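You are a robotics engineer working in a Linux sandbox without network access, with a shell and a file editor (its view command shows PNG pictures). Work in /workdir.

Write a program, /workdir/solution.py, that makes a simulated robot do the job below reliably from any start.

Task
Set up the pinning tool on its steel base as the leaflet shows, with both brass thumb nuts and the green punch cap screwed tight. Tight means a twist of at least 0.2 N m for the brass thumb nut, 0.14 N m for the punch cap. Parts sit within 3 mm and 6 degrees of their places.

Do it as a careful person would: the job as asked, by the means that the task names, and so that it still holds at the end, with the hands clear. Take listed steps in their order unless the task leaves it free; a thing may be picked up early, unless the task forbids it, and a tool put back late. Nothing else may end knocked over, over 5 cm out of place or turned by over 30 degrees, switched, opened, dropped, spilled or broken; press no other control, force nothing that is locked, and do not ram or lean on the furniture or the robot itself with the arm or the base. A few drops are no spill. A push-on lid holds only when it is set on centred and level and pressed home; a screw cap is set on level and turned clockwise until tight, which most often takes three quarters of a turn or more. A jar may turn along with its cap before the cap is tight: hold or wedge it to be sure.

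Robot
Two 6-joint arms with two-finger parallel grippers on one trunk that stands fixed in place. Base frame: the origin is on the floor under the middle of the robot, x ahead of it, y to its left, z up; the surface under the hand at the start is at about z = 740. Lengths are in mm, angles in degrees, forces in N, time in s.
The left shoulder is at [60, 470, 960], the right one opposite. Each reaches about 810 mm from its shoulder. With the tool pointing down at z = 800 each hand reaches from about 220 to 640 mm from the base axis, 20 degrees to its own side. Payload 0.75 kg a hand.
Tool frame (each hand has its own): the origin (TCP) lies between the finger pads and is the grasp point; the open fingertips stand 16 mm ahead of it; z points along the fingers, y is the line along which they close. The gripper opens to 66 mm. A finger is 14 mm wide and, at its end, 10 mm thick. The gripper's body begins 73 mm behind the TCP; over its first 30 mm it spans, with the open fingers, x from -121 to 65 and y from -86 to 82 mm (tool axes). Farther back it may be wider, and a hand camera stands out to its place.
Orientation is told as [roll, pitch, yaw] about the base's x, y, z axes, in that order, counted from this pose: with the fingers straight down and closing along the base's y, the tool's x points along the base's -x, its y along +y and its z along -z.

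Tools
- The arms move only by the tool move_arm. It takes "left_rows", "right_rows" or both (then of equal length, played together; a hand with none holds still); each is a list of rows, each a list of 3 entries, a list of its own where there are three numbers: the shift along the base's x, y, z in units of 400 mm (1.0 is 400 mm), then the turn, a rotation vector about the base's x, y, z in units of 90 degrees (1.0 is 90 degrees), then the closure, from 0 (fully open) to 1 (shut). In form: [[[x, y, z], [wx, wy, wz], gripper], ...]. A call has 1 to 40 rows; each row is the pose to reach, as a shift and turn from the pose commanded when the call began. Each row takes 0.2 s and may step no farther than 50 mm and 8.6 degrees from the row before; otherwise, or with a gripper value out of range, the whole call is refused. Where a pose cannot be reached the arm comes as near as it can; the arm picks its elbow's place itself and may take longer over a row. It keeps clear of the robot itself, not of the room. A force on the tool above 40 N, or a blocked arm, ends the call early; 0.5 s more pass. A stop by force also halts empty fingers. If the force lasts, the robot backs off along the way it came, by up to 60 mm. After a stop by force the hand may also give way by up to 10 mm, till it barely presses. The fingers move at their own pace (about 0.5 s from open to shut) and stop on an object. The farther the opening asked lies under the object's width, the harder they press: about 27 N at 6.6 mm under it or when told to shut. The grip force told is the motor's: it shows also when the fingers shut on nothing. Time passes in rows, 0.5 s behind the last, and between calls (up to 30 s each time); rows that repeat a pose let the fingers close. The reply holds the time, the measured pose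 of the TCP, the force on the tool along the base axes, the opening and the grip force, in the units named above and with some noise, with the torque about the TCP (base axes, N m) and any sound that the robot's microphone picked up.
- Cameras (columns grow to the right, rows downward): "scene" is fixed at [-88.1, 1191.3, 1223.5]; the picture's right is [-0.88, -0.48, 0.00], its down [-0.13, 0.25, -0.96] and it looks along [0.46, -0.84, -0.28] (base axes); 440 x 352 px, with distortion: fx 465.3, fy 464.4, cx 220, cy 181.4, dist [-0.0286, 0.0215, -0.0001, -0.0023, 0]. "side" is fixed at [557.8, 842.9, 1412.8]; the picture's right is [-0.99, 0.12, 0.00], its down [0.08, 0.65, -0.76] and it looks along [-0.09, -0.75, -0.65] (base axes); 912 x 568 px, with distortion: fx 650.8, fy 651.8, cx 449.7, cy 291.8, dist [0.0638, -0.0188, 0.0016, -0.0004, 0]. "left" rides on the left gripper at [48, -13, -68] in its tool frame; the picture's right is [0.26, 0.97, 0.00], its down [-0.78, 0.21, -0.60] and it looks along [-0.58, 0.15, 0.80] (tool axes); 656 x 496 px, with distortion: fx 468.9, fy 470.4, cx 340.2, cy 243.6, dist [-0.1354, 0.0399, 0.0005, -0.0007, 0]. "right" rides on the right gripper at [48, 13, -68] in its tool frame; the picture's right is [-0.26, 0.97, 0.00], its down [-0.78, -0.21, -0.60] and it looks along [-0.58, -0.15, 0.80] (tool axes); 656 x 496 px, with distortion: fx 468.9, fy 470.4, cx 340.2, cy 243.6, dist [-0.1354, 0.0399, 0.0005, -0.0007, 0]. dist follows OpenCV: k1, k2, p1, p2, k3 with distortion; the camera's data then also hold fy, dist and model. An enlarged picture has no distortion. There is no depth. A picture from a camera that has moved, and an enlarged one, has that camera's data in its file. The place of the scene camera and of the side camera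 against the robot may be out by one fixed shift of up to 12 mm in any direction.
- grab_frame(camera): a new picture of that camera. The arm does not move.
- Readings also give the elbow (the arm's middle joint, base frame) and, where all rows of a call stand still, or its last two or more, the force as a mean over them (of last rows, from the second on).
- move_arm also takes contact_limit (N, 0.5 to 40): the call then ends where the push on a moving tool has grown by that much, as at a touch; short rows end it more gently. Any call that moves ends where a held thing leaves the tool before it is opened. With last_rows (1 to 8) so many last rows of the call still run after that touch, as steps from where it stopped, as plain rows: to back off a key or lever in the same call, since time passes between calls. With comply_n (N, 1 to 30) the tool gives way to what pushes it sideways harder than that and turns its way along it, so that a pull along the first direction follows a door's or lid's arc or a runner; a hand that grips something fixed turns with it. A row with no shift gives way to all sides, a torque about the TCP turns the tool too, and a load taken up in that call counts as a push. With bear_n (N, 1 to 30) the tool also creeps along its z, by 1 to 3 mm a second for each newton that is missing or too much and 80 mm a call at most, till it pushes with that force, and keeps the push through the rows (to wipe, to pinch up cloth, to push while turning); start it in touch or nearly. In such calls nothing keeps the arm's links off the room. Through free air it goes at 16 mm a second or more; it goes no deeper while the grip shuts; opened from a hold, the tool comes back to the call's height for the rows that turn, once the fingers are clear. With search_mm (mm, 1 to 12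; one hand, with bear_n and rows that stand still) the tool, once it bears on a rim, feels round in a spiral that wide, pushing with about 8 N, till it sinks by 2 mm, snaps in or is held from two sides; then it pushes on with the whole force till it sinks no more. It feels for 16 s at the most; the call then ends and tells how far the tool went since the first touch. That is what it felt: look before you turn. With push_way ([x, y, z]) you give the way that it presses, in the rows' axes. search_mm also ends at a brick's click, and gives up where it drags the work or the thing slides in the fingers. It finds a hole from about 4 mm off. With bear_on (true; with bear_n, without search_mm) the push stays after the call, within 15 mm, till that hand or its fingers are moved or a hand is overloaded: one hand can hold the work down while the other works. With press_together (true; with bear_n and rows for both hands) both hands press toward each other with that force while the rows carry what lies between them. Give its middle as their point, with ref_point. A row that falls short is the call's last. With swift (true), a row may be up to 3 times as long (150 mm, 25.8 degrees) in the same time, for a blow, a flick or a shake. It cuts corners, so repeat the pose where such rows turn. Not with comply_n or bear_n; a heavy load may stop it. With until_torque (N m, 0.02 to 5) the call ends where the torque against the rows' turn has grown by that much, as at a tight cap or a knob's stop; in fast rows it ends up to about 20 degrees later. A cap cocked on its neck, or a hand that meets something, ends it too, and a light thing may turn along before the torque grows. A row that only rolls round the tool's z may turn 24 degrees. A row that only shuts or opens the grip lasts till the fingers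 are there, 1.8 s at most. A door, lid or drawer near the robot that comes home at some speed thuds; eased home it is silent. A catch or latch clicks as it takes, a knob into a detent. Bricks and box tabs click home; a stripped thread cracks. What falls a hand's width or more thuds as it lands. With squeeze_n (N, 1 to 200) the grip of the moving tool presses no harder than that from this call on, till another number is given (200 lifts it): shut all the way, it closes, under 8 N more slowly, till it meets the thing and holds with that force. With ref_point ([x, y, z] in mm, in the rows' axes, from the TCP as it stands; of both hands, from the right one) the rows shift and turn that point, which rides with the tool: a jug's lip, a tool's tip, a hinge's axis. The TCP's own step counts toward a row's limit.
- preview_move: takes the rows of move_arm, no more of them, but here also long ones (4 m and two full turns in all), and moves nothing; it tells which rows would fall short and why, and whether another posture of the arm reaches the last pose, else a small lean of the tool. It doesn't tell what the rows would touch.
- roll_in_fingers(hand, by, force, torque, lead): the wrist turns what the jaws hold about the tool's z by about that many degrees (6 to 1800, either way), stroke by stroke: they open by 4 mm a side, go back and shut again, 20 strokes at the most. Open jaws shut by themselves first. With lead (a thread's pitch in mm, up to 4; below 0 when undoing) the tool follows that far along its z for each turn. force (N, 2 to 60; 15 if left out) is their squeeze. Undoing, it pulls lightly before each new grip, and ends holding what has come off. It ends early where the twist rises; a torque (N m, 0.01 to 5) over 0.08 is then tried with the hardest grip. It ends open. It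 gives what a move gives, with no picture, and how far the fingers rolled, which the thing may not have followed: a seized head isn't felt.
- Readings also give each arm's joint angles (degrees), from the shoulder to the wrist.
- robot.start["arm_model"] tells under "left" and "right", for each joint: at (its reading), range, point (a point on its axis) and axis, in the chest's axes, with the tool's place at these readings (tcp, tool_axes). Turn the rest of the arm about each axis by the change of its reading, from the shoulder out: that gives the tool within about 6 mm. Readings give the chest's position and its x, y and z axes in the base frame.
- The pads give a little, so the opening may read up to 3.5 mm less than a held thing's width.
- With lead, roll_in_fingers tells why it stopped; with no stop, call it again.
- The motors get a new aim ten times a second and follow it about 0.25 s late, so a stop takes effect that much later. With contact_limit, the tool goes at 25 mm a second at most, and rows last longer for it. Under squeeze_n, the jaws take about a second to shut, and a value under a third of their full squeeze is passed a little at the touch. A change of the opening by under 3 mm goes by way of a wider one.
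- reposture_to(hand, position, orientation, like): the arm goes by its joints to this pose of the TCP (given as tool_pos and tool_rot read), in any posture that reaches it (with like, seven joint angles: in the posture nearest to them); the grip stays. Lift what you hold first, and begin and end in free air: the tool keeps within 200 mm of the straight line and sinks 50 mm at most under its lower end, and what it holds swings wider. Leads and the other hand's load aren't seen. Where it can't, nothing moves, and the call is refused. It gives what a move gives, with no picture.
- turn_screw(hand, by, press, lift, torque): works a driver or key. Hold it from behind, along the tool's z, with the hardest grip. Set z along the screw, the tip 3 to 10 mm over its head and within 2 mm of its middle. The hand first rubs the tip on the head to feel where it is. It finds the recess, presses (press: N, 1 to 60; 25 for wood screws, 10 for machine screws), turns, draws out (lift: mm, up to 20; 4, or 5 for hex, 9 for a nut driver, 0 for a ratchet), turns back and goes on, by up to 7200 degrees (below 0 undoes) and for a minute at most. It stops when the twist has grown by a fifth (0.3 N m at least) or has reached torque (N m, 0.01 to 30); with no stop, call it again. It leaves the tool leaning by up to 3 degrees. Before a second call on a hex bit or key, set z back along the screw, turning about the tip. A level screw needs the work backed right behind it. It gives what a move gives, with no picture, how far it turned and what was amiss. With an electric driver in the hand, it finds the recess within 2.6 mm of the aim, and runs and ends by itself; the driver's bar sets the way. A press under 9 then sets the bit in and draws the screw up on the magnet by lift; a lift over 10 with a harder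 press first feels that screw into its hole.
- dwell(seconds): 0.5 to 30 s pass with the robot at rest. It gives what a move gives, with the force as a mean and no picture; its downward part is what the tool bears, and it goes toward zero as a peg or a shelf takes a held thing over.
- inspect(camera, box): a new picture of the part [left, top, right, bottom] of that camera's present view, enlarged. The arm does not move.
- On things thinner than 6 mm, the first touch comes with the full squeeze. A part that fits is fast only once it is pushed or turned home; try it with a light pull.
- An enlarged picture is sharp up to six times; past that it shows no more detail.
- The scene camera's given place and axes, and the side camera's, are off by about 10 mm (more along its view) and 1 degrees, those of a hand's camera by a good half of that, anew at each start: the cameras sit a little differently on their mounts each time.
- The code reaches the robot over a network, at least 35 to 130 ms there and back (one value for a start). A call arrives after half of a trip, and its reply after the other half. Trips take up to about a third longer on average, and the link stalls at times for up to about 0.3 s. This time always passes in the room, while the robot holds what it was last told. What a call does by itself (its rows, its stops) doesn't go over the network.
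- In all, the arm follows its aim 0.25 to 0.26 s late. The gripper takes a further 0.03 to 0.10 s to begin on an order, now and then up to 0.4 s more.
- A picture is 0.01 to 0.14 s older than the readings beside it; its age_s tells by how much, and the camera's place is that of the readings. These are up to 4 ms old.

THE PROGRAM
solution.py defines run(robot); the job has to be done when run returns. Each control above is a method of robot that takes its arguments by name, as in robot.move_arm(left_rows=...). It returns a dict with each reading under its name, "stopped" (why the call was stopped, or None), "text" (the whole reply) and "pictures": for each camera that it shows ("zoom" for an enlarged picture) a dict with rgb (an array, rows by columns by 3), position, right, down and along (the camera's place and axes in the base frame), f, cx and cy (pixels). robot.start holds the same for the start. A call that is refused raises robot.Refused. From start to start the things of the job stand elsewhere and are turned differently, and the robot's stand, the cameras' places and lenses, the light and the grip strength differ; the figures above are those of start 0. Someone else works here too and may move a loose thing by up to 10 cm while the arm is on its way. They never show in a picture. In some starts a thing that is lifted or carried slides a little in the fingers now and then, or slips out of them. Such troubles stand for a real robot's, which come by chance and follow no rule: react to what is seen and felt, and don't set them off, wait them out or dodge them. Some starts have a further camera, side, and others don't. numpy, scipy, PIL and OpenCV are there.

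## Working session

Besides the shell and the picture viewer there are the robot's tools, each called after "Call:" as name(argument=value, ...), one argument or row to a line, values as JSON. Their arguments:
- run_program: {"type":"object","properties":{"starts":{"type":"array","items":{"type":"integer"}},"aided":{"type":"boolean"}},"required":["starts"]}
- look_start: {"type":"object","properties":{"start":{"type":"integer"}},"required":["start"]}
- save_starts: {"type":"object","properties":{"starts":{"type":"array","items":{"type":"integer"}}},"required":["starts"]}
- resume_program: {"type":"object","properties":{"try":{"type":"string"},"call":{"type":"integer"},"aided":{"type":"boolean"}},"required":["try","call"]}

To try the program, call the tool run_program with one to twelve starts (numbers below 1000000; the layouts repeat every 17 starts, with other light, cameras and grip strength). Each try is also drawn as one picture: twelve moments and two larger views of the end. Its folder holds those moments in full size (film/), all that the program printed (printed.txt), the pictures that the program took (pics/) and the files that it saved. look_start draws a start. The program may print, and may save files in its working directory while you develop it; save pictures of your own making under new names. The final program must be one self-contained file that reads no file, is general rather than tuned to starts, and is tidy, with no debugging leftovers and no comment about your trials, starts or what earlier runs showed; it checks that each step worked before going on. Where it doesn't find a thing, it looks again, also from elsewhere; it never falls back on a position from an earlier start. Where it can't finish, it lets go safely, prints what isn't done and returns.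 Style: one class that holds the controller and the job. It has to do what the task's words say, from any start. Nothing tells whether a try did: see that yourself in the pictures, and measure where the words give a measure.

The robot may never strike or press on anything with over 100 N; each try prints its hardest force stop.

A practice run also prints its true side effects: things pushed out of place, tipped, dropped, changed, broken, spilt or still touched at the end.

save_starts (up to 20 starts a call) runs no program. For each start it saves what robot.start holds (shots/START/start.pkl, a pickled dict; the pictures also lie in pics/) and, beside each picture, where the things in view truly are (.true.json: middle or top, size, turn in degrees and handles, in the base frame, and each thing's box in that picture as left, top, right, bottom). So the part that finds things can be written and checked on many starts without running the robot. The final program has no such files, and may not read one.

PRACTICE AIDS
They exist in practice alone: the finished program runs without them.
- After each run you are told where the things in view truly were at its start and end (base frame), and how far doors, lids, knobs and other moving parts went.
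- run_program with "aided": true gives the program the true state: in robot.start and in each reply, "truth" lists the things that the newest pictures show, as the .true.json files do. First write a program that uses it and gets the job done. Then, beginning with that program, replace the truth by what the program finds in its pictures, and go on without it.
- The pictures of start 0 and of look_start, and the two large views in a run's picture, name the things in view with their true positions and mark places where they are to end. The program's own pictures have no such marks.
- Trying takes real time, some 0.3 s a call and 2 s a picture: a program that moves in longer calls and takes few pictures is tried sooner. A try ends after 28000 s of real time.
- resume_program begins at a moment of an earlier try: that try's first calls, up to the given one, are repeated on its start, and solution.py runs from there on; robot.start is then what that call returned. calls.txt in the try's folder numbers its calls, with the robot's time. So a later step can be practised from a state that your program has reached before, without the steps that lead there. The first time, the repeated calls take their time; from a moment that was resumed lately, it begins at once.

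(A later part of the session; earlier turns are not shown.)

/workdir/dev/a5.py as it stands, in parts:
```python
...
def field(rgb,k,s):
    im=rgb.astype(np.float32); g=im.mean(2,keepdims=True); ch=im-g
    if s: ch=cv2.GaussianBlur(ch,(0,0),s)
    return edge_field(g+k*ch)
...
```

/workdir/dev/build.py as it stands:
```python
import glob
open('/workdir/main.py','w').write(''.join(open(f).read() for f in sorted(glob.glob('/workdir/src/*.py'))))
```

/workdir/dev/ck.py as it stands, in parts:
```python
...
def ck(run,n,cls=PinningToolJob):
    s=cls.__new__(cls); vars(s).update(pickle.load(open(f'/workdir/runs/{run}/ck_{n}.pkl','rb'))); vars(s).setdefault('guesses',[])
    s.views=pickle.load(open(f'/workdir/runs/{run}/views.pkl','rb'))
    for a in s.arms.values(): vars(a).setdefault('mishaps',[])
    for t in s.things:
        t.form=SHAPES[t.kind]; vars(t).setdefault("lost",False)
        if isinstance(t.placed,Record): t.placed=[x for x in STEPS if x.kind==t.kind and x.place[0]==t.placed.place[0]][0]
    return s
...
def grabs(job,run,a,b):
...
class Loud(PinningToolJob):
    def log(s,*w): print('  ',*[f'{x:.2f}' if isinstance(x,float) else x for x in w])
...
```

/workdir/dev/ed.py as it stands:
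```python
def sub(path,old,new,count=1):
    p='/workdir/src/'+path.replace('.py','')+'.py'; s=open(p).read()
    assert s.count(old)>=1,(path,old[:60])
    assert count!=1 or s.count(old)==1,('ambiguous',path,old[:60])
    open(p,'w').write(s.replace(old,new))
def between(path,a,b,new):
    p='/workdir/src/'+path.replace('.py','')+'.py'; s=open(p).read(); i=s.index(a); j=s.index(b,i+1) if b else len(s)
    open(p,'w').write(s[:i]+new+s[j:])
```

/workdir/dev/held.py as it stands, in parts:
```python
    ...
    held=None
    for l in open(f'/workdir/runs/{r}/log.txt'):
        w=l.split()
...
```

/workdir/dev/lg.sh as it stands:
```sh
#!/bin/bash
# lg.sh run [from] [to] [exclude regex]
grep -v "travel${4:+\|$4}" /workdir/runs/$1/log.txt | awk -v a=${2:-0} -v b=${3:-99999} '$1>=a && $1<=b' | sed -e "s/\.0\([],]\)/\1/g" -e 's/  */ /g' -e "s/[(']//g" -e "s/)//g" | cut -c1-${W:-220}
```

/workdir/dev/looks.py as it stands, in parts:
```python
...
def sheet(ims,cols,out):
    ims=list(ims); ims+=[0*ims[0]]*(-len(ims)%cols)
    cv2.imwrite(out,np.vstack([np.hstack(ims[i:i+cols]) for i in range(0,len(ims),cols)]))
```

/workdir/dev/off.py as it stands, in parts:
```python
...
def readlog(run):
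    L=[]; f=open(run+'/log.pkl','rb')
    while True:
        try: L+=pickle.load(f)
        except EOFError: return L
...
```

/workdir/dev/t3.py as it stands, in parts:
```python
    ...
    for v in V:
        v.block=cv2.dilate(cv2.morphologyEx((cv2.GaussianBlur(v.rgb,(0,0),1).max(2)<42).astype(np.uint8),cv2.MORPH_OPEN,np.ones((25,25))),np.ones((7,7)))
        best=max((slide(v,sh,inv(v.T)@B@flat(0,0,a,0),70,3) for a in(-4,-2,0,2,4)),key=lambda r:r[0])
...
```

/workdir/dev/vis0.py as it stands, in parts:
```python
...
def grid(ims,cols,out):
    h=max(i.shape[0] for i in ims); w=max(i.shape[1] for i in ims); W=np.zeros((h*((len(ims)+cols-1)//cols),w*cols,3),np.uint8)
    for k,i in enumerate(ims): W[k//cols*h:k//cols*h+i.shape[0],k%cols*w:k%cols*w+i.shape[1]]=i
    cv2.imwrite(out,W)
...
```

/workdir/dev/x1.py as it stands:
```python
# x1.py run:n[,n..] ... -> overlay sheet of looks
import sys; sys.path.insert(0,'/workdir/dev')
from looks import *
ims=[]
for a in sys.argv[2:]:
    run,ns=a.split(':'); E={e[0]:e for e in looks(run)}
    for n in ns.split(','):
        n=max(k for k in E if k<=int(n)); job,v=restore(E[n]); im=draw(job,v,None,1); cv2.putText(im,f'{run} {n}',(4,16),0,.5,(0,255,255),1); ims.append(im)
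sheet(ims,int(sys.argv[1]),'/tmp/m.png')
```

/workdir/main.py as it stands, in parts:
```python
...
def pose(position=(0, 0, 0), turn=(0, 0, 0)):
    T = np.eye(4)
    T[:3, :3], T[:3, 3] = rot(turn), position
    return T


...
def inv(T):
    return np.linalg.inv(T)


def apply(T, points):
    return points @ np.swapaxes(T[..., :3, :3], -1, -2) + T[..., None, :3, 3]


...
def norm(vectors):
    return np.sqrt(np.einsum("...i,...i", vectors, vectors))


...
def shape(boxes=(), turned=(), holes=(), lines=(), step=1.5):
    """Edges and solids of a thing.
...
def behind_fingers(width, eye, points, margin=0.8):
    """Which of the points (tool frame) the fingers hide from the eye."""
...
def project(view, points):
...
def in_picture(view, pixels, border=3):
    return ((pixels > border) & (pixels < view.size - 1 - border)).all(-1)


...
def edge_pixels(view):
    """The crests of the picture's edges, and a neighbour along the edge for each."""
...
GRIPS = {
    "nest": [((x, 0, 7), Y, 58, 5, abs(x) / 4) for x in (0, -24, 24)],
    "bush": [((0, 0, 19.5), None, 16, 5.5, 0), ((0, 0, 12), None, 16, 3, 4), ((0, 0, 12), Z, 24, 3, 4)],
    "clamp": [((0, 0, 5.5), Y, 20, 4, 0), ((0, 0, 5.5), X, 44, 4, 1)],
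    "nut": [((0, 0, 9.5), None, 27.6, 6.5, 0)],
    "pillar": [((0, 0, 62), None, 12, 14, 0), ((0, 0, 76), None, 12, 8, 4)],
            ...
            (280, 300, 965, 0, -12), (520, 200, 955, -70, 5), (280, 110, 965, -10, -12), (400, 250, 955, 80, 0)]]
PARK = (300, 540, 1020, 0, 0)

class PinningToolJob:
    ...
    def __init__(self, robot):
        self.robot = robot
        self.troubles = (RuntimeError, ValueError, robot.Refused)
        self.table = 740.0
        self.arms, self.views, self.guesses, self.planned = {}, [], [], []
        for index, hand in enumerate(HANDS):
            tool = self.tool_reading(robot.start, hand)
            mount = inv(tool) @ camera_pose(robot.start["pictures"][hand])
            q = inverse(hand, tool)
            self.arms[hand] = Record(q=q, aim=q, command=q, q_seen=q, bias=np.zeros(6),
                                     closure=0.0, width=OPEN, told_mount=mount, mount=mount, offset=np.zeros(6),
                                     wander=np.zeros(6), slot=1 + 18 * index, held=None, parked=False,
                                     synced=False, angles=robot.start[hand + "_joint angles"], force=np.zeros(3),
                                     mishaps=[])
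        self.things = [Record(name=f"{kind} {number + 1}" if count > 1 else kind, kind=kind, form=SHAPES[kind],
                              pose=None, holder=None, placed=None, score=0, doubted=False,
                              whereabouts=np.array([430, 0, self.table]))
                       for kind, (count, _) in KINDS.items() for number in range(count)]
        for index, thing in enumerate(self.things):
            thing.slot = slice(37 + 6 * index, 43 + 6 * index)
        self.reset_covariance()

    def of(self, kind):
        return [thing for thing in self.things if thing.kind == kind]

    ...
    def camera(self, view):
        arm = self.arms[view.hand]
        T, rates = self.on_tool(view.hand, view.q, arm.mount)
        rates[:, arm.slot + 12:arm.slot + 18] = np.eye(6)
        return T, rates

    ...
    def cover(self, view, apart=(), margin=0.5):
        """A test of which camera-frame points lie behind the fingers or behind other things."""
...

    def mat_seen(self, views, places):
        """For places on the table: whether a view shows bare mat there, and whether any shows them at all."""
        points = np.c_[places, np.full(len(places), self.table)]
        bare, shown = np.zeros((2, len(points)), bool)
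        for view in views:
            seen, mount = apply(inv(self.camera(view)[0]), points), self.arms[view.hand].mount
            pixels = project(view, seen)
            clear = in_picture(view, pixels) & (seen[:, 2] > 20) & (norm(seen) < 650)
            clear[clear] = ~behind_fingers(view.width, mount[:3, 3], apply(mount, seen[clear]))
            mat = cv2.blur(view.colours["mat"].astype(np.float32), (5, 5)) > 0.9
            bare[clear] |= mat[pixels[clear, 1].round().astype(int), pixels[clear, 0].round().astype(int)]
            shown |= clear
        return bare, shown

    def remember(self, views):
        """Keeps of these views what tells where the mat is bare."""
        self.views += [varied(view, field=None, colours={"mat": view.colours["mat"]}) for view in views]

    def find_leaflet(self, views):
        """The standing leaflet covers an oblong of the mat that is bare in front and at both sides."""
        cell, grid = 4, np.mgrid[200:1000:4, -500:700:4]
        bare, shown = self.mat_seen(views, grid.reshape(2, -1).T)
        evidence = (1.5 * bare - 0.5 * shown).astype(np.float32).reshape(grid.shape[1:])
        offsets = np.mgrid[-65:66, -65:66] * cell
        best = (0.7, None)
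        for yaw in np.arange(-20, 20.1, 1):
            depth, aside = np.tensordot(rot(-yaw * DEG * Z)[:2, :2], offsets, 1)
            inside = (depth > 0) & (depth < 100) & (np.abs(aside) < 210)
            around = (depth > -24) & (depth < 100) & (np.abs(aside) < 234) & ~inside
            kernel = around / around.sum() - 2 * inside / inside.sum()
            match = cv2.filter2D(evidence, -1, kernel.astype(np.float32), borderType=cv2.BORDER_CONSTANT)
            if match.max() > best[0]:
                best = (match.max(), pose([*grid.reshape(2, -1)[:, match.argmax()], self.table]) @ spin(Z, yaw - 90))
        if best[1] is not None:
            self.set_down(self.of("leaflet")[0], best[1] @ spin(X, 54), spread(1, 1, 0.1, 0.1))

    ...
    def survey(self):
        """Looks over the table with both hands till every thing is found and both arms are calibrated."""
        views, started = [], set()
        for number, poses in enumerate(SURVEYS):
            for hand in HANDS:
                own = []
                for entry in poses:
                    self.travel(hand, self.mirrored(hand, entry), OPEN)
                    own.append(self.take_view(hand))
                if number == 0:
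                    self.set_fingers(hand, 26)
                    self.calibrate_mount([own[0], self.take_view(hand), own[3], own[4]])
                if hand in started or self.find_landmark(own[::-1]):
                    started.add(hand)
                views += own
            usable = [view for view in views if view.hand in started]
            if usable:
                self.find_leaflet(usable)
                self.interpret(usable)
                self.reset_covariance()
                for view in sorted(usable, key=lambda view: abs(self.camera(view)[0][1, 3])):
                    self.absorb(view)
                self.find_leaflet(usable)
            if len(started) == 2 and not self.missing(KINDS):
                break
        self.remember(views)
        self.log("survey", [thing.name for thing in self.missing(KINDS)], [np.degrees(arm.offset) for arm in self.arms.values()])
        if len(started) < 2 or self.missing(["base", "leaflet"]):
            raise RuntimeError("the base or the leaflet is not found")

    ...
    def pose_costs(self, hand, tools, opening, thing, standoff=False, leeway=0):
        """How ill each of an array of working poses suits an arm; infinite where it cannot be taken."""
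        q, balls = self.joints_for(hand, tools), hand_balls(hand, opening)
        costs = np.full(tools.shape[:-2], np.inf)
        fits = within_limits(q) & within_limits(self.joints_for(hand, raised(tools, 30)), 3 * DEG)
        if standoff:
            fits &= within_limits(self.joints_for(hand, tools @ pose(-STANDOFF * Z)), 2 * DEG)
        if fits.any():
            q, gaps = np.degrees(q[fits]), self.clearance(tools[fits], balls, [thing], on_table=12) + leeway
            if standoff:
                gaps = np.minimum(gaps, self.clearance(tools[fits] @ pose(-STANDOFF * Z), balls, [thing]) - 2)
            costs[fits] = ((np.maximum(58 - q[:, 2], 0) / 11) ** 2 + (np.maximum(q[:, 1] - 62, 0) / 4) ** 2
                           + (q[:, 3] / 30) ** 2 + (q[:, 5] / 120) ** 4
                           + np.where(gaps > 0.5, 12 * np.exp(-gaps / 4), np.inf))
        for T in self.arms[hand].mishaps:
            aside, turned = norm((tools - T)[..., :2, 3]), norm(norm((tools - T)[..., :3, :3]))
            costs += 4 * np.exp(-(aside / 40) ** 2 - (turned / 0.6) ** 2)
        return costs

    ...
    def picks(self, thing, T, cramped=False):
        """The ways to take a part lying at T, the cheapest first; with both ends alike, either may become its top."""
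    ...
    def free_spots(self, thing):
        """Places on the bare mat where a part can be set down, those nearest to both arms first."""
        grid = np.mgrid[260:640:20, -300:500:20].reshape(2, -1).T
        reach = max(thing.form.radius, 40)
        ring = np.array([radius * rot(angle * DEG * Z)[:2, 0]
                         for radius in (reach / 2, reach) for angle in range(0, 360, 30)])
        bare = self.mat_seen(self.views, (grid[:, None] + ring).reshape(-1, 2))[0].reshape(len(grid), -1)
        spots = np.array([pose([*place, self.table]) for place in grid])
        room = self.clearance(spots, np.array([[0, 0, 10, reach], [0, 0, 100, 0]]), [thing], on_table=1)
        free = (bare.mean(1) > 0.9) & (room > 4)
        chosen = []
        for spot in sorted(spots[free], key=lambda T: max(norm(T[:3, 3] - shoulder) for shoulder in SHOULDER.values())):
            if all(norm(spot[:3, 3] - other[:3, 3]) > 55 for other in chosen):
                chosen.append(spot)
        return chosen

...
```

```bash
cd /workdir/dev; W=200 ./lg.sh 029_start77 140 200 "steer\|CHECKP\|TRUTH\|align\|lower" | cut -c1-200; python3 x1.py 2 029_start77:170,172 && echo ok; cat > s77.py <<'E'
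from off import *
L=readlog('/workdir/runs/029_start77')
for d in L:
    if 169<=d['n']<=180: print(d['n'],d.get('right_tool_pos'),d.get('right_tool_rot'),d.get('right_ft_force'),[(t['name'],t['centre'],t['yaw']) for t in d.get('truth',[]) if 'plug' in t['name'] or 'clamp' in t['name'] and t['centre'][1]<-100])
E
python3 s77.py
```

```text
141 seated clamp 2 [-55.38 -22.1 31.37]
144 look {base: 0.85, nest: 0.85, bush: 0.83, clamp 2: 0.83, bar: 0.79}
144 placed clamp 2 True 0.67 -0.16 2.33
144 plan clamp 1 right 7.22 False [28.71 48.2 80.35 12.56 81.96 16.01]
147 doubt clamp 1 0.72 0.89 [ 0.06 0.47 -1.79 2.83 -1.34 0.14]
147 look {clamp 1: 0.89}
149 look {clamp 1: 0.86}
155 gripped clamp 1 19.60 20
156 CHAOS clamp 1 0.25
157 stopped fake drop
157 TROUBLE the right arm was stopped: fake drop 
164 guesses [351.0, -260.0, 742.0, 1.0, 0.97, 2, 351.0, -260.0, 742.0, 1.0, 0.97, 2, 352.0, -260.0, 744.0, 1.0, 0.9, 2, 352.0, -260.0, 744.0, 1.0, 0.9, 2]
168 confirm clamp 1 [ 351.46 -260.04 742.08] 2 [352.0, -260.0, 743.0, 1.0, True, 0.96, 1.0, 2, 352.0, -260.0, 743.0, 1.0, True, 0.96, 1.0, 2, 352.0, -260.0, 743.0, 1.0, True, 0.96, 1.0, 2]
168 SEARCH clamp 1 array[ 352., -259., 744.], array[ 0., -0., 1.]
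168 plan clamp 1 right 7.28 False [28.17 42.46 92.67 13.85 75.22 15.87]
170 doubt clamp 1 0.71 0.87 [ 0.77 0.44 -1.4 -3.08 1.98 0.19]
170 look {clamp 1: 0.87}
172 look {clamp 1: 0.95}
178 gripped clamp 1 19.40 20
181 look {base: 1.0, nest: 0.98, clamp 1: 0.88}
184 look {base: 0.98, nest: 0.94, clamp 1: 0.86}
185 seat [434.01 70.4 771.86] part [-0.21 0.16 29.24 0.15 -0.06 0.32]
194 seated clamp 1 [ 56.84 -23.19 29.61]
197 doubt clamp 1 0.80 0.91 [ 0.25 1.21 -2.82 1.62 -1.46 -0.04]
197 doubt clamp 1 0.91 0.95 [ 0.26 1.55 -3.12 3.67 -1.74 -0.07]
197 look {base: 0.85, nest: 0.96, clamp 1: 0.95}
197 unsure clamp 1 True 1.55 -3.13 4.10
200 look {base: 0.81, nest: 0.94, bush: 0.95, clamp 1: 0.86, bar: 0.83}
200 placed clamp 1 True 0.75 -1.30 0.91
200 plan nut 2 left 0.44 False [-19.07 29.19 111.92 -2.04 39.31 53.27]
ok
169 [382.2, -257.1, 800.5] [1.5, 32.4, 6.0] [-2.6, -0.9, 0.6] [('strap clamp', [349.0, -262.0, 744.0], 6.0), ('yellow plug', [355.0, -309.0, 746.0], 0.0), ('blue plug', [390.0, -321.0, 746.0], 0.0)]
170 None None None [('strap clamp', [349.0, -262.0, 744.0], 6.0), ('yellow plug', [355.0, -309.0, 746.0], 0.0), ('blue plug', [390.0, -321.0, 746.0], 0.0)]
171 [362.5, -261.3, 771.8] [4.9, 30.8, 7.3] [1.8, 1.9, -1.5] [('strap clamp', [349.0, -262.0, 744.0], 6.0), ('yellow plug', [355.0, -309.0, 746.0], 0.0), ('blue plug', [390.0, -321.0, 746.0], 0.0)]
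172 None None None [('strap clamp', [349.0, -262.0, 744.0], 6.0), ('yellow plug', [355.0, -309.0, 746.0], 0.0), ('blue plug', [390.0, -321.0, 746.0], 0.0)]
173 [356.3, -261.0, 761.9] [3.5, 30.9, 6.3] [1.8, 0.5, 8.6] [('strap clamp', [349.0, -262.0, 744.0], 6.0), ('yellow plug', [356.0, -307.0, 750.0], -52.0), ('blue plug', [390.0, -321.0, 746.0], 0.0)]
174 [356.3, -260.8, 761.7] [3.3, 31.3, 6.3] [-2.6, -3.3, 9.1] [('strap clamp', [349.0, -262.0, 744.0], 6.0), ('yellow plug', [356.0, -306.0, 750.0], -54.0), ('blue plug', [390.0, -321.0, 746.0], 0.0)]
175 [359.2, -259.6, 760.7] [3.3, 31.0, 6.4] [-1.0, -1.4, 9.7] [('strap clamp', [349.0, -262.0, 744.0], 6.0), ('yellow plug', [361.0, -305.0, 750.0], -120.0), ('blue plug', [390.0, -321.0, 746.0], 0.0)]
176 [358.7, -258.6, 760.1] [3.4, 30.8, 6.4] [4.3, 2.4, 12.0] [('strap clamp', [349.0, -262.0, 744.0], 6.0), ('yellow plug', [361.0, -305.0, 750.0], -121.0), ('blue plug', [390.0, -321.0, 746.0], 0.0)]
177 [358.7, -258.6, 760.1] [3.4, 30.8, 6.4] [5.7, 2.4, 12.7] [('strap clamp', [349.0, -262.0, 744.0], 6.0), ('yellow plug', [361.0, -305.0, 750.0], -121.0), ('blue plug', [390.0, -321.0, 746.0], 0.0)]
178 [360.2, -263.3, 759.6] [3.1, 30.9, 5.9] [0.6, -1.7, 6.3] [('strap clamp', [350.0, -264.0, 745.0], 5.0), ('yellow plug', [363.0, -302.0, 753.0], -122.0), ('blue plug', [390.0, -321.0, 746.0], 0.0)]
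179 [354.4, -262.6, 779.8] [2.7, 31.9, 6.5] [0.9, 1.8, -1.5] [('strap clamp', [344.0, -264.0, 765.0], 6.0), ('yellow plug', [357.0, -309.0, 746.0], 15.0), ('blue plug', [390.0, -321.0, 746.0], 0.0)]
180 [436.8, 56.8, 841.0] [-0.5, 32.6, -86.9] [-3.4, -3.9, 0.4] [('white plug', [462.0, -309.0, 746.0], -180.0)]
```

View /tmp/m.png

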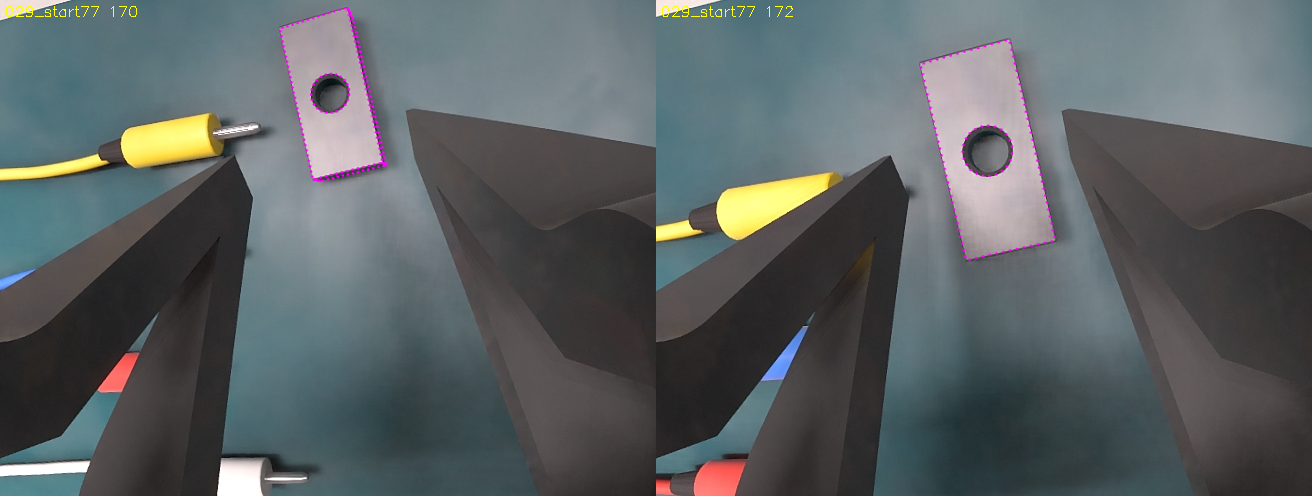

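```bash
cd /workdir/dev; cat > clut.py <<'E'
from ck import *
from looks import sheet
ims=[]
GR=np.mgrid[200:800:4,-560:640:4]
for r in sys.argv[1:]:
    n=int([l for l in open(f'/workdir/runs/{r}/log.txt') if 'CHECKPOINT survey' in l][0].split()[0])
    job=ck(r,n,Loud); V=grabs(job,r,0,n); t0=time.time()
    points=np.c_[GR.reshape(2,-1).T,np.full(GR[0].size,job.table+5)]
    marks,shown=np.zeros((2,len(points)))
    for v in V:
        seen=apply(inv(job.camera(v)[0]),points); px=project(v,seen)
        clear=in_picture(v,px)&(seen[:,2]>20)&(norm(seen)<450)
        clear[clear]=~job.cover(v,(),4)(seen[clear])
        e=np.zeros(v.size[::-1],np.uint8); p=edge_pixels(v)[0].astype(int); e[p[:,1],p[:,0]]=1
        e=cv2.dilate(e,np.ones((9,9)))
        marks[clear]+=e[px[clear,1].astype(int),px[clear,0].astype(int)]; shown+=clear
    m=(marks/(shown+.5)).reshape(GR[0].shape); print(time.time()-t0)
    im=cv2.cvtColor(np.uint8(255*m),8); im[shown.reshape(m.shape)==0]=(90,0,0)
    ims.append(cv2.resize(im[::-1,::-1],None,fx=3,fy=3,interpolation=0))
sheet(ims,2,'/tmp/m.png')
E
python3 clut.py 029_start77 029_start72 029_start70 029_start78 029_start80 027_start43 && echo ok
```

```text
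0.9903161525726318
1.8693957328796387
0.987952470779419
0.6281609535217285
1.3377203941345215
0.7875499725341797
ok
```

View /tmp/m.png

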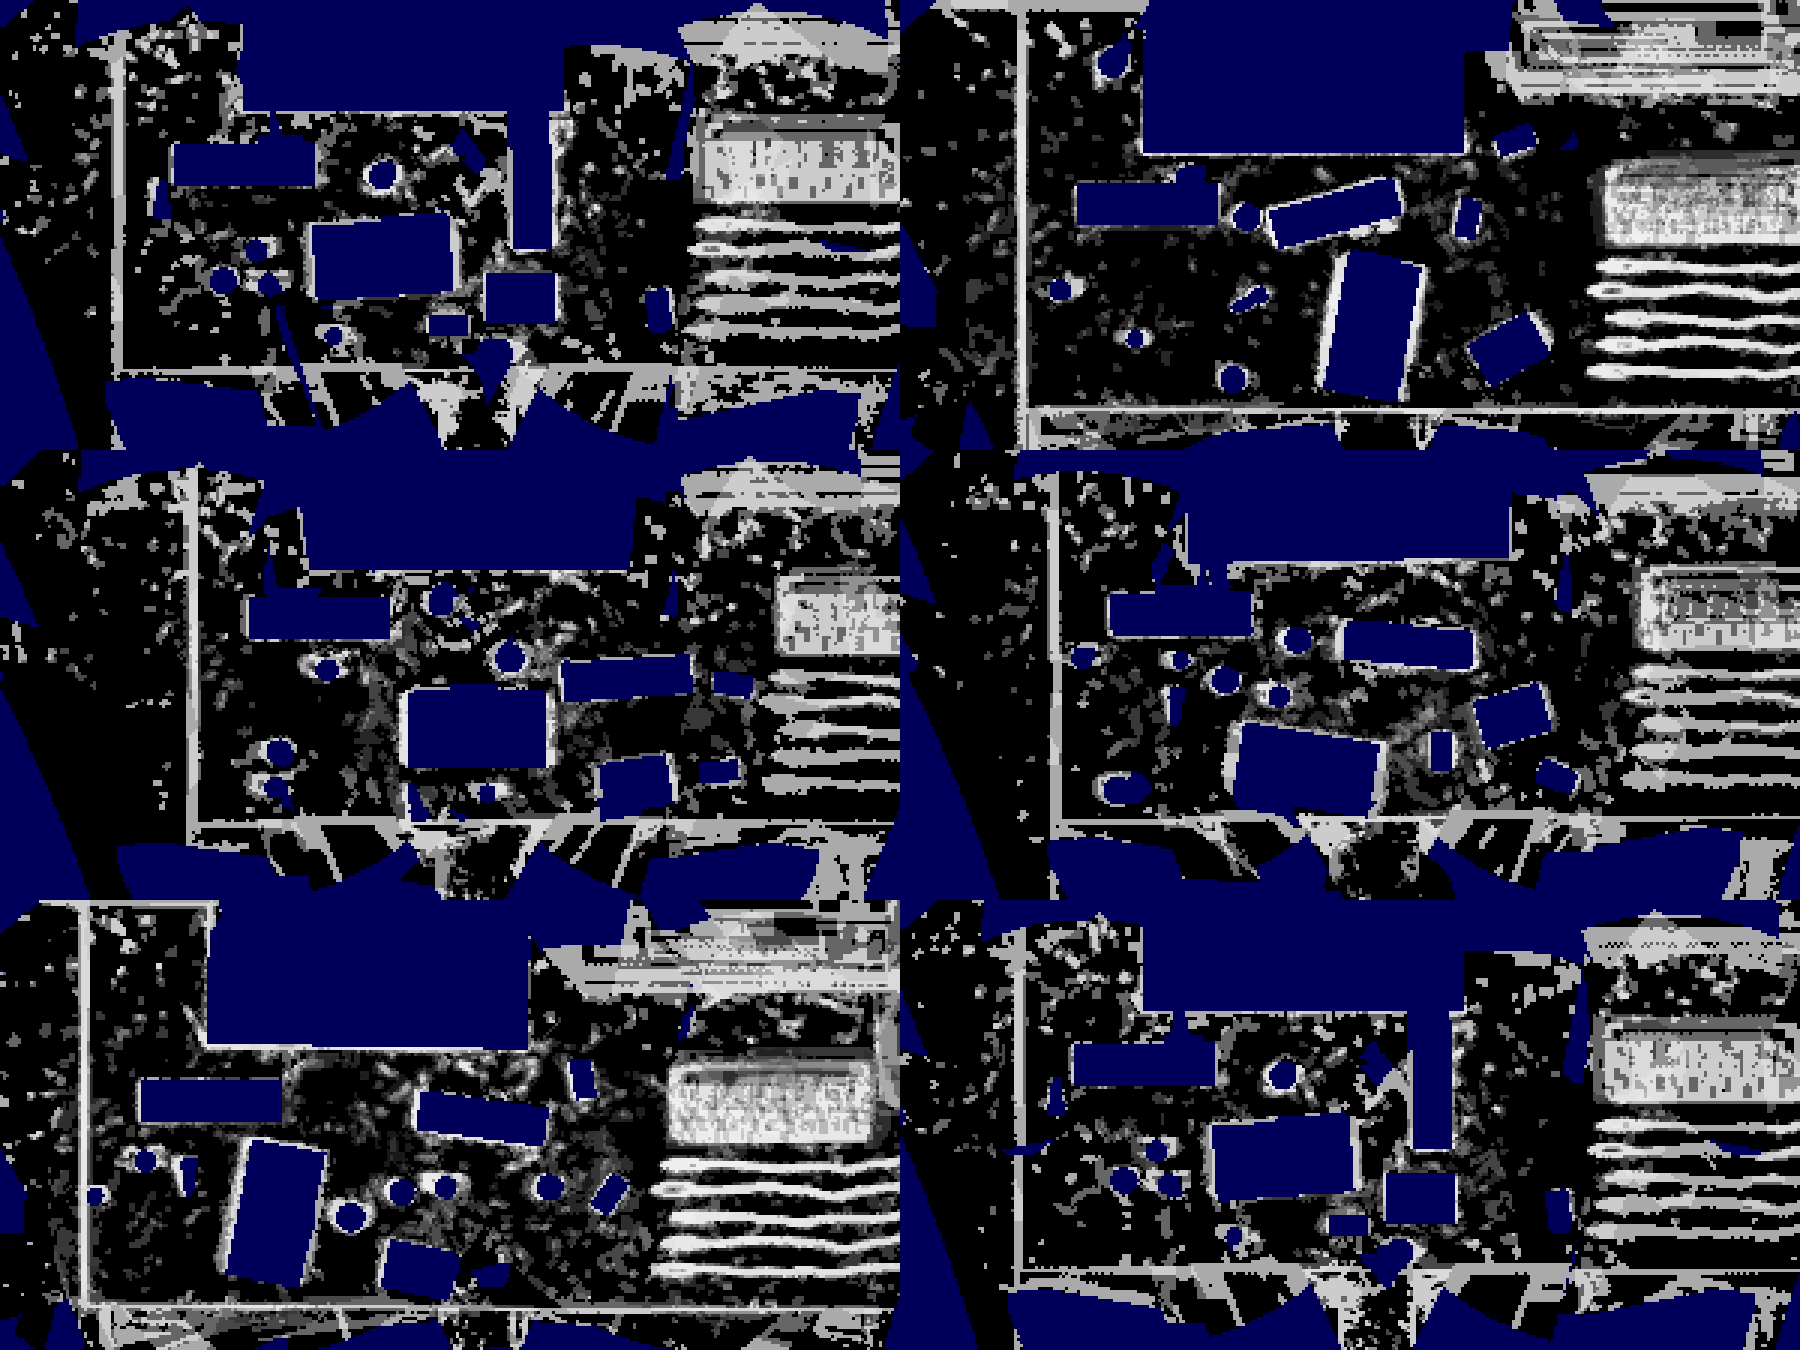

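```bash
cd /workdir/dev; python3 - <<'E'
s=open('clut.py').read()
s=s.replace("e=np.zeros(v.size[::-1],np.uint8); p=edge_pixels(v)[0].astype(int); e[p[:,1],p[:,0]]=1","e=np.uint8(v.field[...,0]+v.field[...,2]>0.11**2)").replace("np.ones((9,9))","np.ones((7,7))").replace("job.cover(v,(),4)","job.cover(v,(),5)")
open('clut.py','w').write(s)
E
python3 clut.py 029_start77 029_start72 029_start70 029_start78 029_start80 027_start43 >/dev/null && echo ok
```

```text
ok
```

View /tmp/m.png

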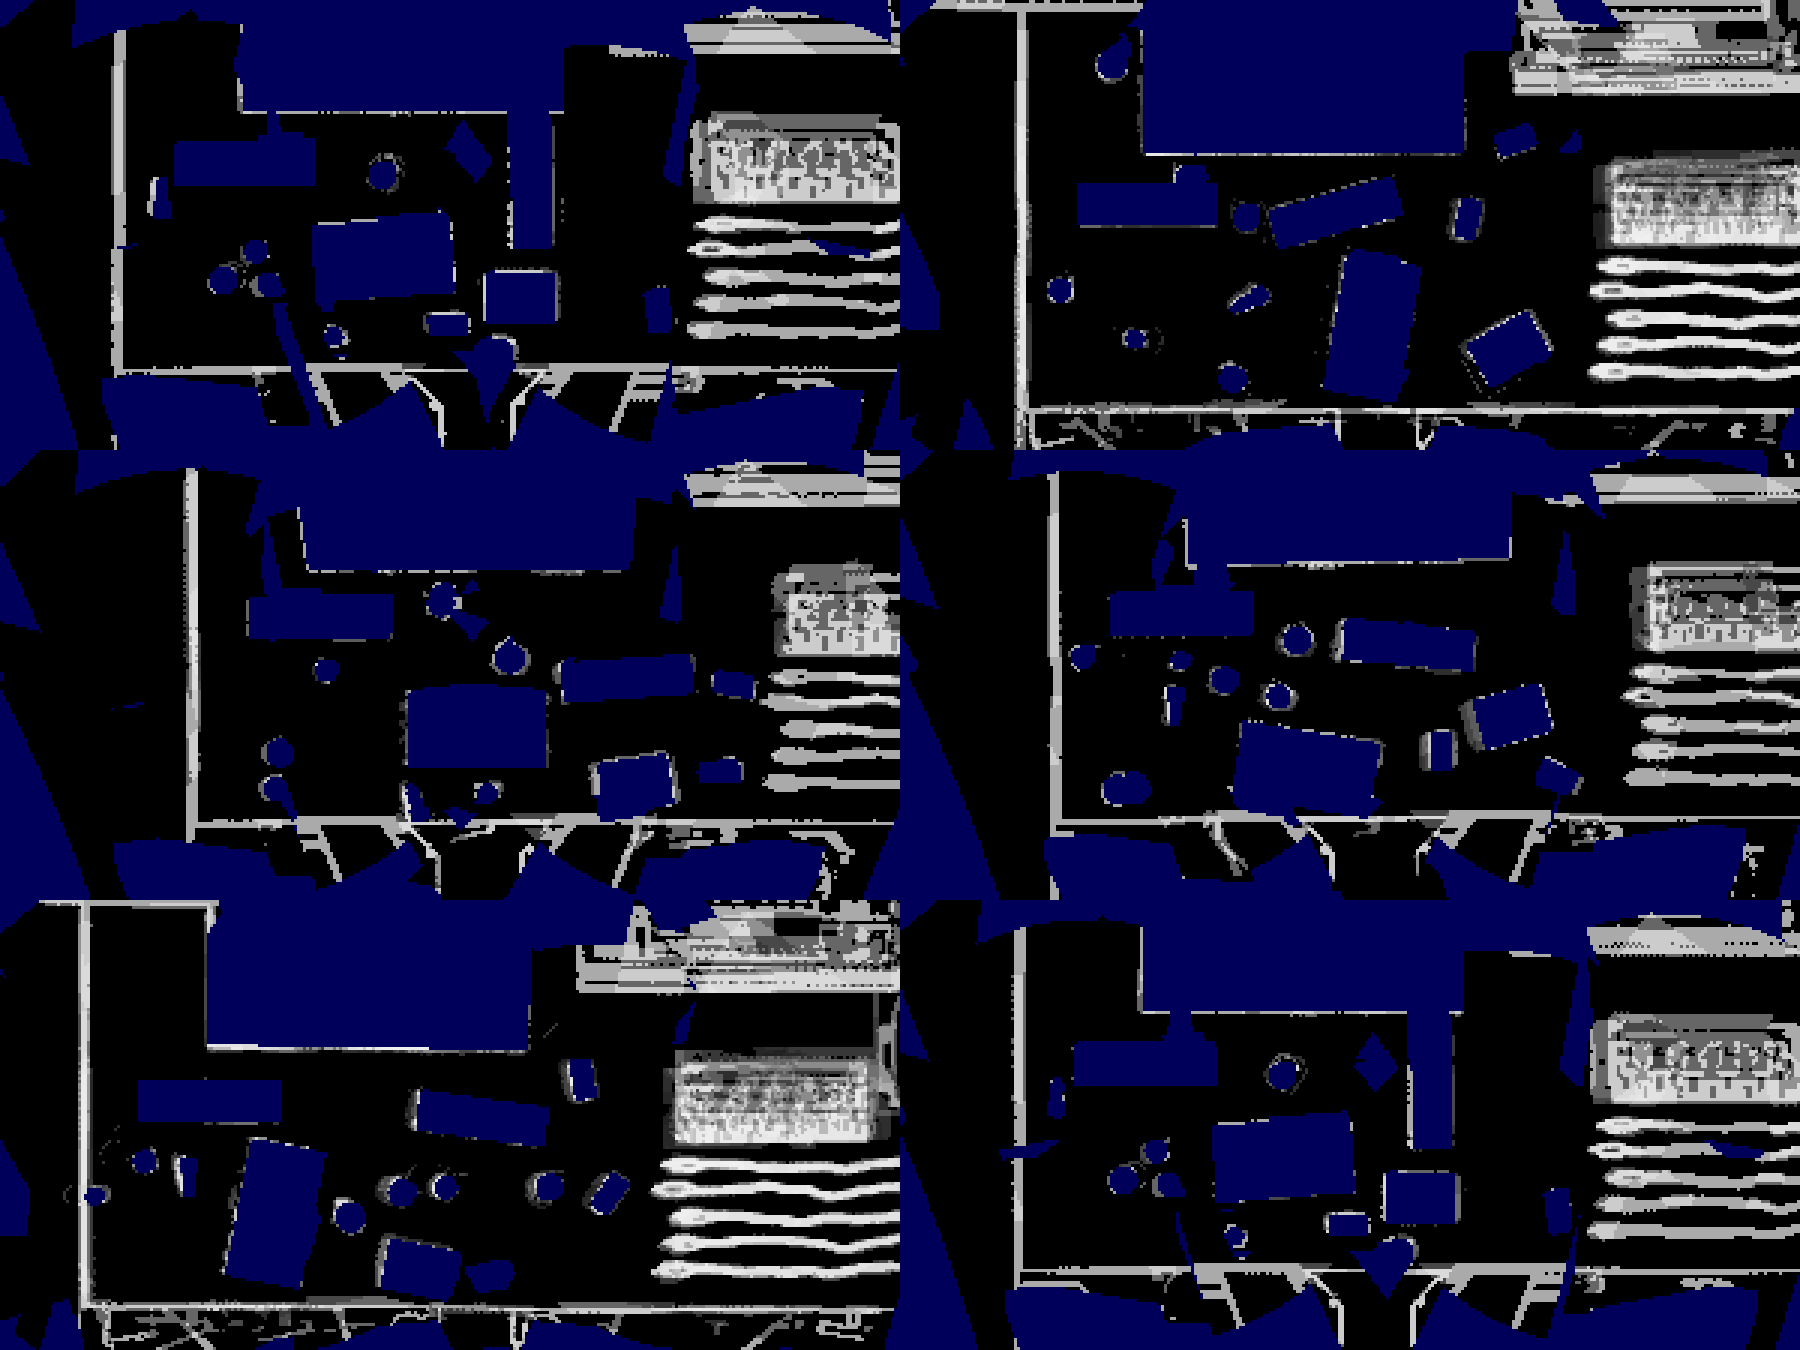

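```bash
cd /workdir/dev; cp ../main.py /tmp/main_old.py; cat > e43.py <<'E'
from ed import *
sub('d_job','''PARK = (300''','''# The cells, 4 mm wide, of the map of the table.
GROUND = np.mgrid[200:1000:4, -560:700:4]
PARK = (300''')
sub('d_job','''        self.table = 740.0
''','''        self.table, self.clutter = 740.0, np.zeros(GROUND[0].shape)
''')
between('e_find','''    def mat_seen(''','''    def remember(''','''    def shown_in(self, view, places, height):
        """Which of the places, at this height over the table, a view shows; and where, and their pixels."""
        seen = apply(inv(self.camera(view)[0]), np.c_[places, np.full(len(places), self.table + height)])
        pixels = project(view, seen)
        shown = np.flatnonzero(in_picture(view, pixels) & (seen[:, 2] > 20) & (norm(seen) < 650))
        return shown, seen[shown], pixels[shown].round().astype(int)

    def mat_seen(self, views, places):
        """For places on the table: whether a view shows bare mat there, and whether any shows them at all."""
        bare, shown = np.zeros((2, len(places)), bool)
        for view in views:
            (which, seen, pixels), mount = self.shown_in(view, places, 0), self.arms[view.hand].mount
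            clear = ~behind_fingers(view.width, mount[:3, 3], apply(mount, seen))
            mat = cv2.blur(view.colours["mat"].astype(np.float32), (5, 5)) > 0.9
            bare[which] |= clear & mat[pixels[:, 1], pixels[:, 0]]
            shown[which] |= clear
        return bare, shown

    def map_clutter(self, views):
        """Notes where the table shows strong edges of no known thing: what lies there is to be left alone."""
        marked, shown = np.zeros((2, GROUND[0].size))
        for view in views:
            which, seen, pixels = self.shown_in(view, GROUND.reshape(2, -1).T, 5)
            clear = (norm(seen) < 450) & ~self.cover(view, margin=8)(seen)
            edges = cv2.dilate(np.uint8(view.field[..., 0] + view.field[..., 2] > 0.012), np.ones((7, 7)))
            marked[which] += clear * edges[pixels[:, 1], pixels[:, 0]]
            shown[which] += clear
        self.clutter = cv2.GaussianBlur((marked / (shown + 0.5)).reshape(GROUND[0].shape), (0, 0), 1)

    def clutter_at(self, places):
        cells = np.clip(np.round((places - GROUND[:, 0, 0]) / 4).astype(int), 0, np.array(GROUND[0].shape) - 1)
        return self.clutter[cells[..., 0], cells[..., 1]]

''')
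sub('e_find','''        cell, grid = 4, np.mgrid[200:1000:4, -500:700:4]
        bare, shown = self.mat_seen(views, grid.reshape(2, -1).T)
        evidence = (1.5 * bare - 0.5 * shown).astype(np.float32).reshape(grid.shape[1:])
        offsets = np.mgrid[-65:66, -65:66] * cell
''','''        cells, offsets = GROUND.reshape(2, -1).T, np.mgrid[-65:66, -65:66] * 4
        bare, shown = self.mat_seen(views, cells)
        evidence = (1.5 * bare - 0.5 * shown).astype(np.float32).reshape(GROUND[0].shape)
''')
sub('e_find','pose([*grid.reshape(2, -1)[:, match.argmax()], self.table])','pose([*cells[match.argmax()], self.table])')
sub('e_find','''        self.remember(views)
        self.log("survey"''','''        self.remember(views)
        self.map_clutter(views)
        self.log("survey"''')
sub('g_plan','''            costs[fits] = ((np.maximum''','''            tips = apply(tools[fits], balls[:16, :3])
            clutter = (self.clutter_at(tips[..., :2]) * (tips[..., 2] < self.table + 22)).max(1)
            costs[fits] = ((np.maximum''')
sub('g_plan','''(q[:, 5] / 120) ** 4
''','''(q[:, 5] / 120) ** 4 + 60 * np.maximum(clutter - 0.15, 0)
''')
sub('g_plan','''        free = (bare.mean(1) > 0.9) & (room > 4)
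''','''        free = (bare.mean(1) > 0.9) & (room > 4) & (self.clutter_at(grid[:, None] + 0.8 * ring).max(1) < 0.35)
''')
sub('g_plan','for angle in range(0, 360, 30)])\n        bare','for angle in range(0, 360, 15)])\n        bare')
E
python3 e43.py; python3 build.py; cat > clut2.py <<'E'
from ck import *
import importlib.util
sp=importlib.util.spec_from_file_location('old','/tmp/main_old.py'); old=importlib.util.module_from_spec(sp); sp.loader.exec_module(old)
r=sys.argv[1]
n=int([l for l in open(f'/workdir/runs/{r}/log.txt') if 'CHECKPOINT survey' in l][0].split()[0])
job=ck(r,n); V=grabs(job,r,0,n); t0=time.time(); job.map_clutter(V); dt=time.time()-t0
o=ck(r,n,old.PinningToolJob)
l0=job.of('leaflet')[0].pose.copy(); job.find_leaflet(V)
out=f'{r} {dt:.1f}s leaf {norm(job.of("leaflet")[0].pose[:3,3]-l0[:3,3]):.0f} spots'
for k in('bar','nest','pillar','nut'): out+=f' {len(o.free_spots(o.of(k)[0]))}>{len(job.free_spots(job.of(k)[0]))}'
for t,u in zip(job.things,o.things):
    if t.kind in GRIPS and t.pose is not None:
        a,b=job.picks(t,t.pose),o.picks(u,u.pose)
        if a and b and (abs(a[0].cost-b[0].cost)>.5 or norm((a[0].grip-b[0].grip).ravel())>.01): out+=f' | {t.name} {t.pose[:2,3].round()} {b[0].cost:.1f}>{a[0].cost:.1f}'
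print(out)
E
ls ../runs | grep "^029\|^027" | xargs -P4 -n1 python3 clut2.py; nproc
```

```text
027_start34 2.9s leaf 0 spots 11>2 23>16 23>16 25>19 | nest [ 455. -113.] 0.0>7.5 | bush [396.  42.] 0.1>0.2 | clamp 1 [ 549. -106.] 1.9>7.2
027_start39 2.6s leaf 4 spots 4>1 14>12 20>17 24>22 | nut 1 [329. 300.] 0.0>3.1
027_start37 2.8s leaf 0 spots 2>0 18>8 21>17 24>19 | nut 1 [275. 268.] 0.1>0.1
027_start35 4.5s leaf 0 spots 3>0 15>9 23>15 30>24 | clamp 2 [324. 182.] 0.1>1.1 | nut 2 [396. 367.] 0.1>0.1
027_start43 2.0s leaf 0 spots 6>3 16>12 21>18 25>22 | bar [552. -71.] 2.6>3.2
027_start40 2.3s leaf 0 spots 6>3 18>15 21>20 24>22 | nut 2 [401. 340.] 0.0>0.0
027_start44 2.2s leaf 0 spots 8>3 20>15 22>19 27>23 | clamp 1 [397. -85.] 0.1>1.1 | clamp 2 [ 364. -239.] 0.0>1.1
027_start45 1.9s leaf 0 spots 2>0 16>14 21>20 25>22 | bush [352. 294.] 0.0>0.0 | clamp 1 [435.  -0.] 0.5>1.5 | nut 1 [584. 399.] 0.5>0.7 | bar [ 565. -236.] 0.1>7.0 | punch [281. 181.] 6.6>27.0 | cap [422. 351.] 0.2>0.2
027_start47 1.2s leaf 0 spots 9>3 24>13 25>18 28>22 | nut 1 [372. 188.] 0.0>0.1 | nut 2 [307.  35.] 0.0>0.1 | cap [458. 260.] 0.0>0.1
027_start49 2.1s leaf 0 spots 3>2 18>14 25>18 27>20 | clamp 1 [ 484. -107.] 0.1>1.2 | nut 1 [444.  56.] 0.1>0.1
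027_start50 2.2s leaf 0 spots 7>4 27>21 31>26 32>29 | nest [ 322. -201.] 0.0>6.0 | nut 2 [488.  40.] 0.6>1.4 | cap [324. 316.] 0.0>0.0
027_start46 4.3s leaf 0 spots 1>1 20>13 26>23 28>26 | nest [304.  79.] 0.1>2.5 | bush [403. 512.] 0.0>0.4 | clamp 1 [ 406. -175.] 0.2>2.2 | nut 1 [407. 102.] 0.0>0.0 | nut 2 [415. -95.] 0.0>0.0 | punch [407. 386.] 0.5>16.3 | cap [374. 170.] 0.0>0.0
029_start70 1.8s leaf 0 spots 12>5 22>15 29>20 35>26 | bush [340. -12.] 0.0>0.1 | punch [348.  90.] 0.2>19.0 | cap [520. -42.] 1.5>2.2
029_start73 2.6s leaf 0 spots 2>1 11>9 19>16 23>21
029_start72 2.5s leaf 0 spots 9>1 26>19 31>23 36>28 | nest [ 332. -174.] 0.2>1.3 | clamp 1 [ 507. -120.] 0.2>1.1
029_start74 2.3s leaf 0 spots 5>2 16>15 22>20 25>23
029_start71 6.4s leaf 0 spots 3>0 19>9 25>17 28>21 | nut 1 [274. 268.] 0.1>0.1
029_start75 1.9s leaf 0 spots 8>1 19>9 23>18 24>21
029_start76 2.1s leaf 0 spots 6>0 23>15 25>21 27>24 | clamp 1 [522.  59.] 2.2>2.8 | nut 2 [303. 194.] 0.0>0.0
029_start77 1.9s leaf 0 spots 6>4 15>11 20>18 25>23 | punch [555. 422.] 0.1>6.0 | cap [327. -27.] 0.0>0.1
029_start78 2.3s leaf 0 spots 8>3 20>14 24>21 27>25 | clamp 1 [397. -84.] 0.1>1.1 | nut 2 [544. 108.] 0.7>0.8 | punch [434. 271.] 0.1>1.2
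029_start79 2.1s leaf 0 spots 2>0 21>16 23>21 26>24 | clamp 2 [435.  -0.] 0.5>1.5 | nut 2 [ 655. -139.] 4.5>5.1 | punch [283. 180.] 5.3>21.8
029_start81 1.3s leaf 0 spots 8>3 22>9 24>17 26>21 | nut 1 [372. 188.] 0.0>0.0
029_start80 3.6s leaf 0 spots 2>1 22>14 28>23 29>26 | nest [304.  79.] 0.1>1.8 | bush [403. 512.] 0.0>0.4 | clamp 1 [ 559. -140.] 0.5>3.3 | clamp 2 [ 406. -175.] 0.2>1.1 | nut 1 [415. -95.] 0.0>0.0 | nut 2 [407. 102.] 0.0>0.0 | punch [406. 386.] 0.5>14.6 | cap [375. 170.] 0.0>0.0
2
```

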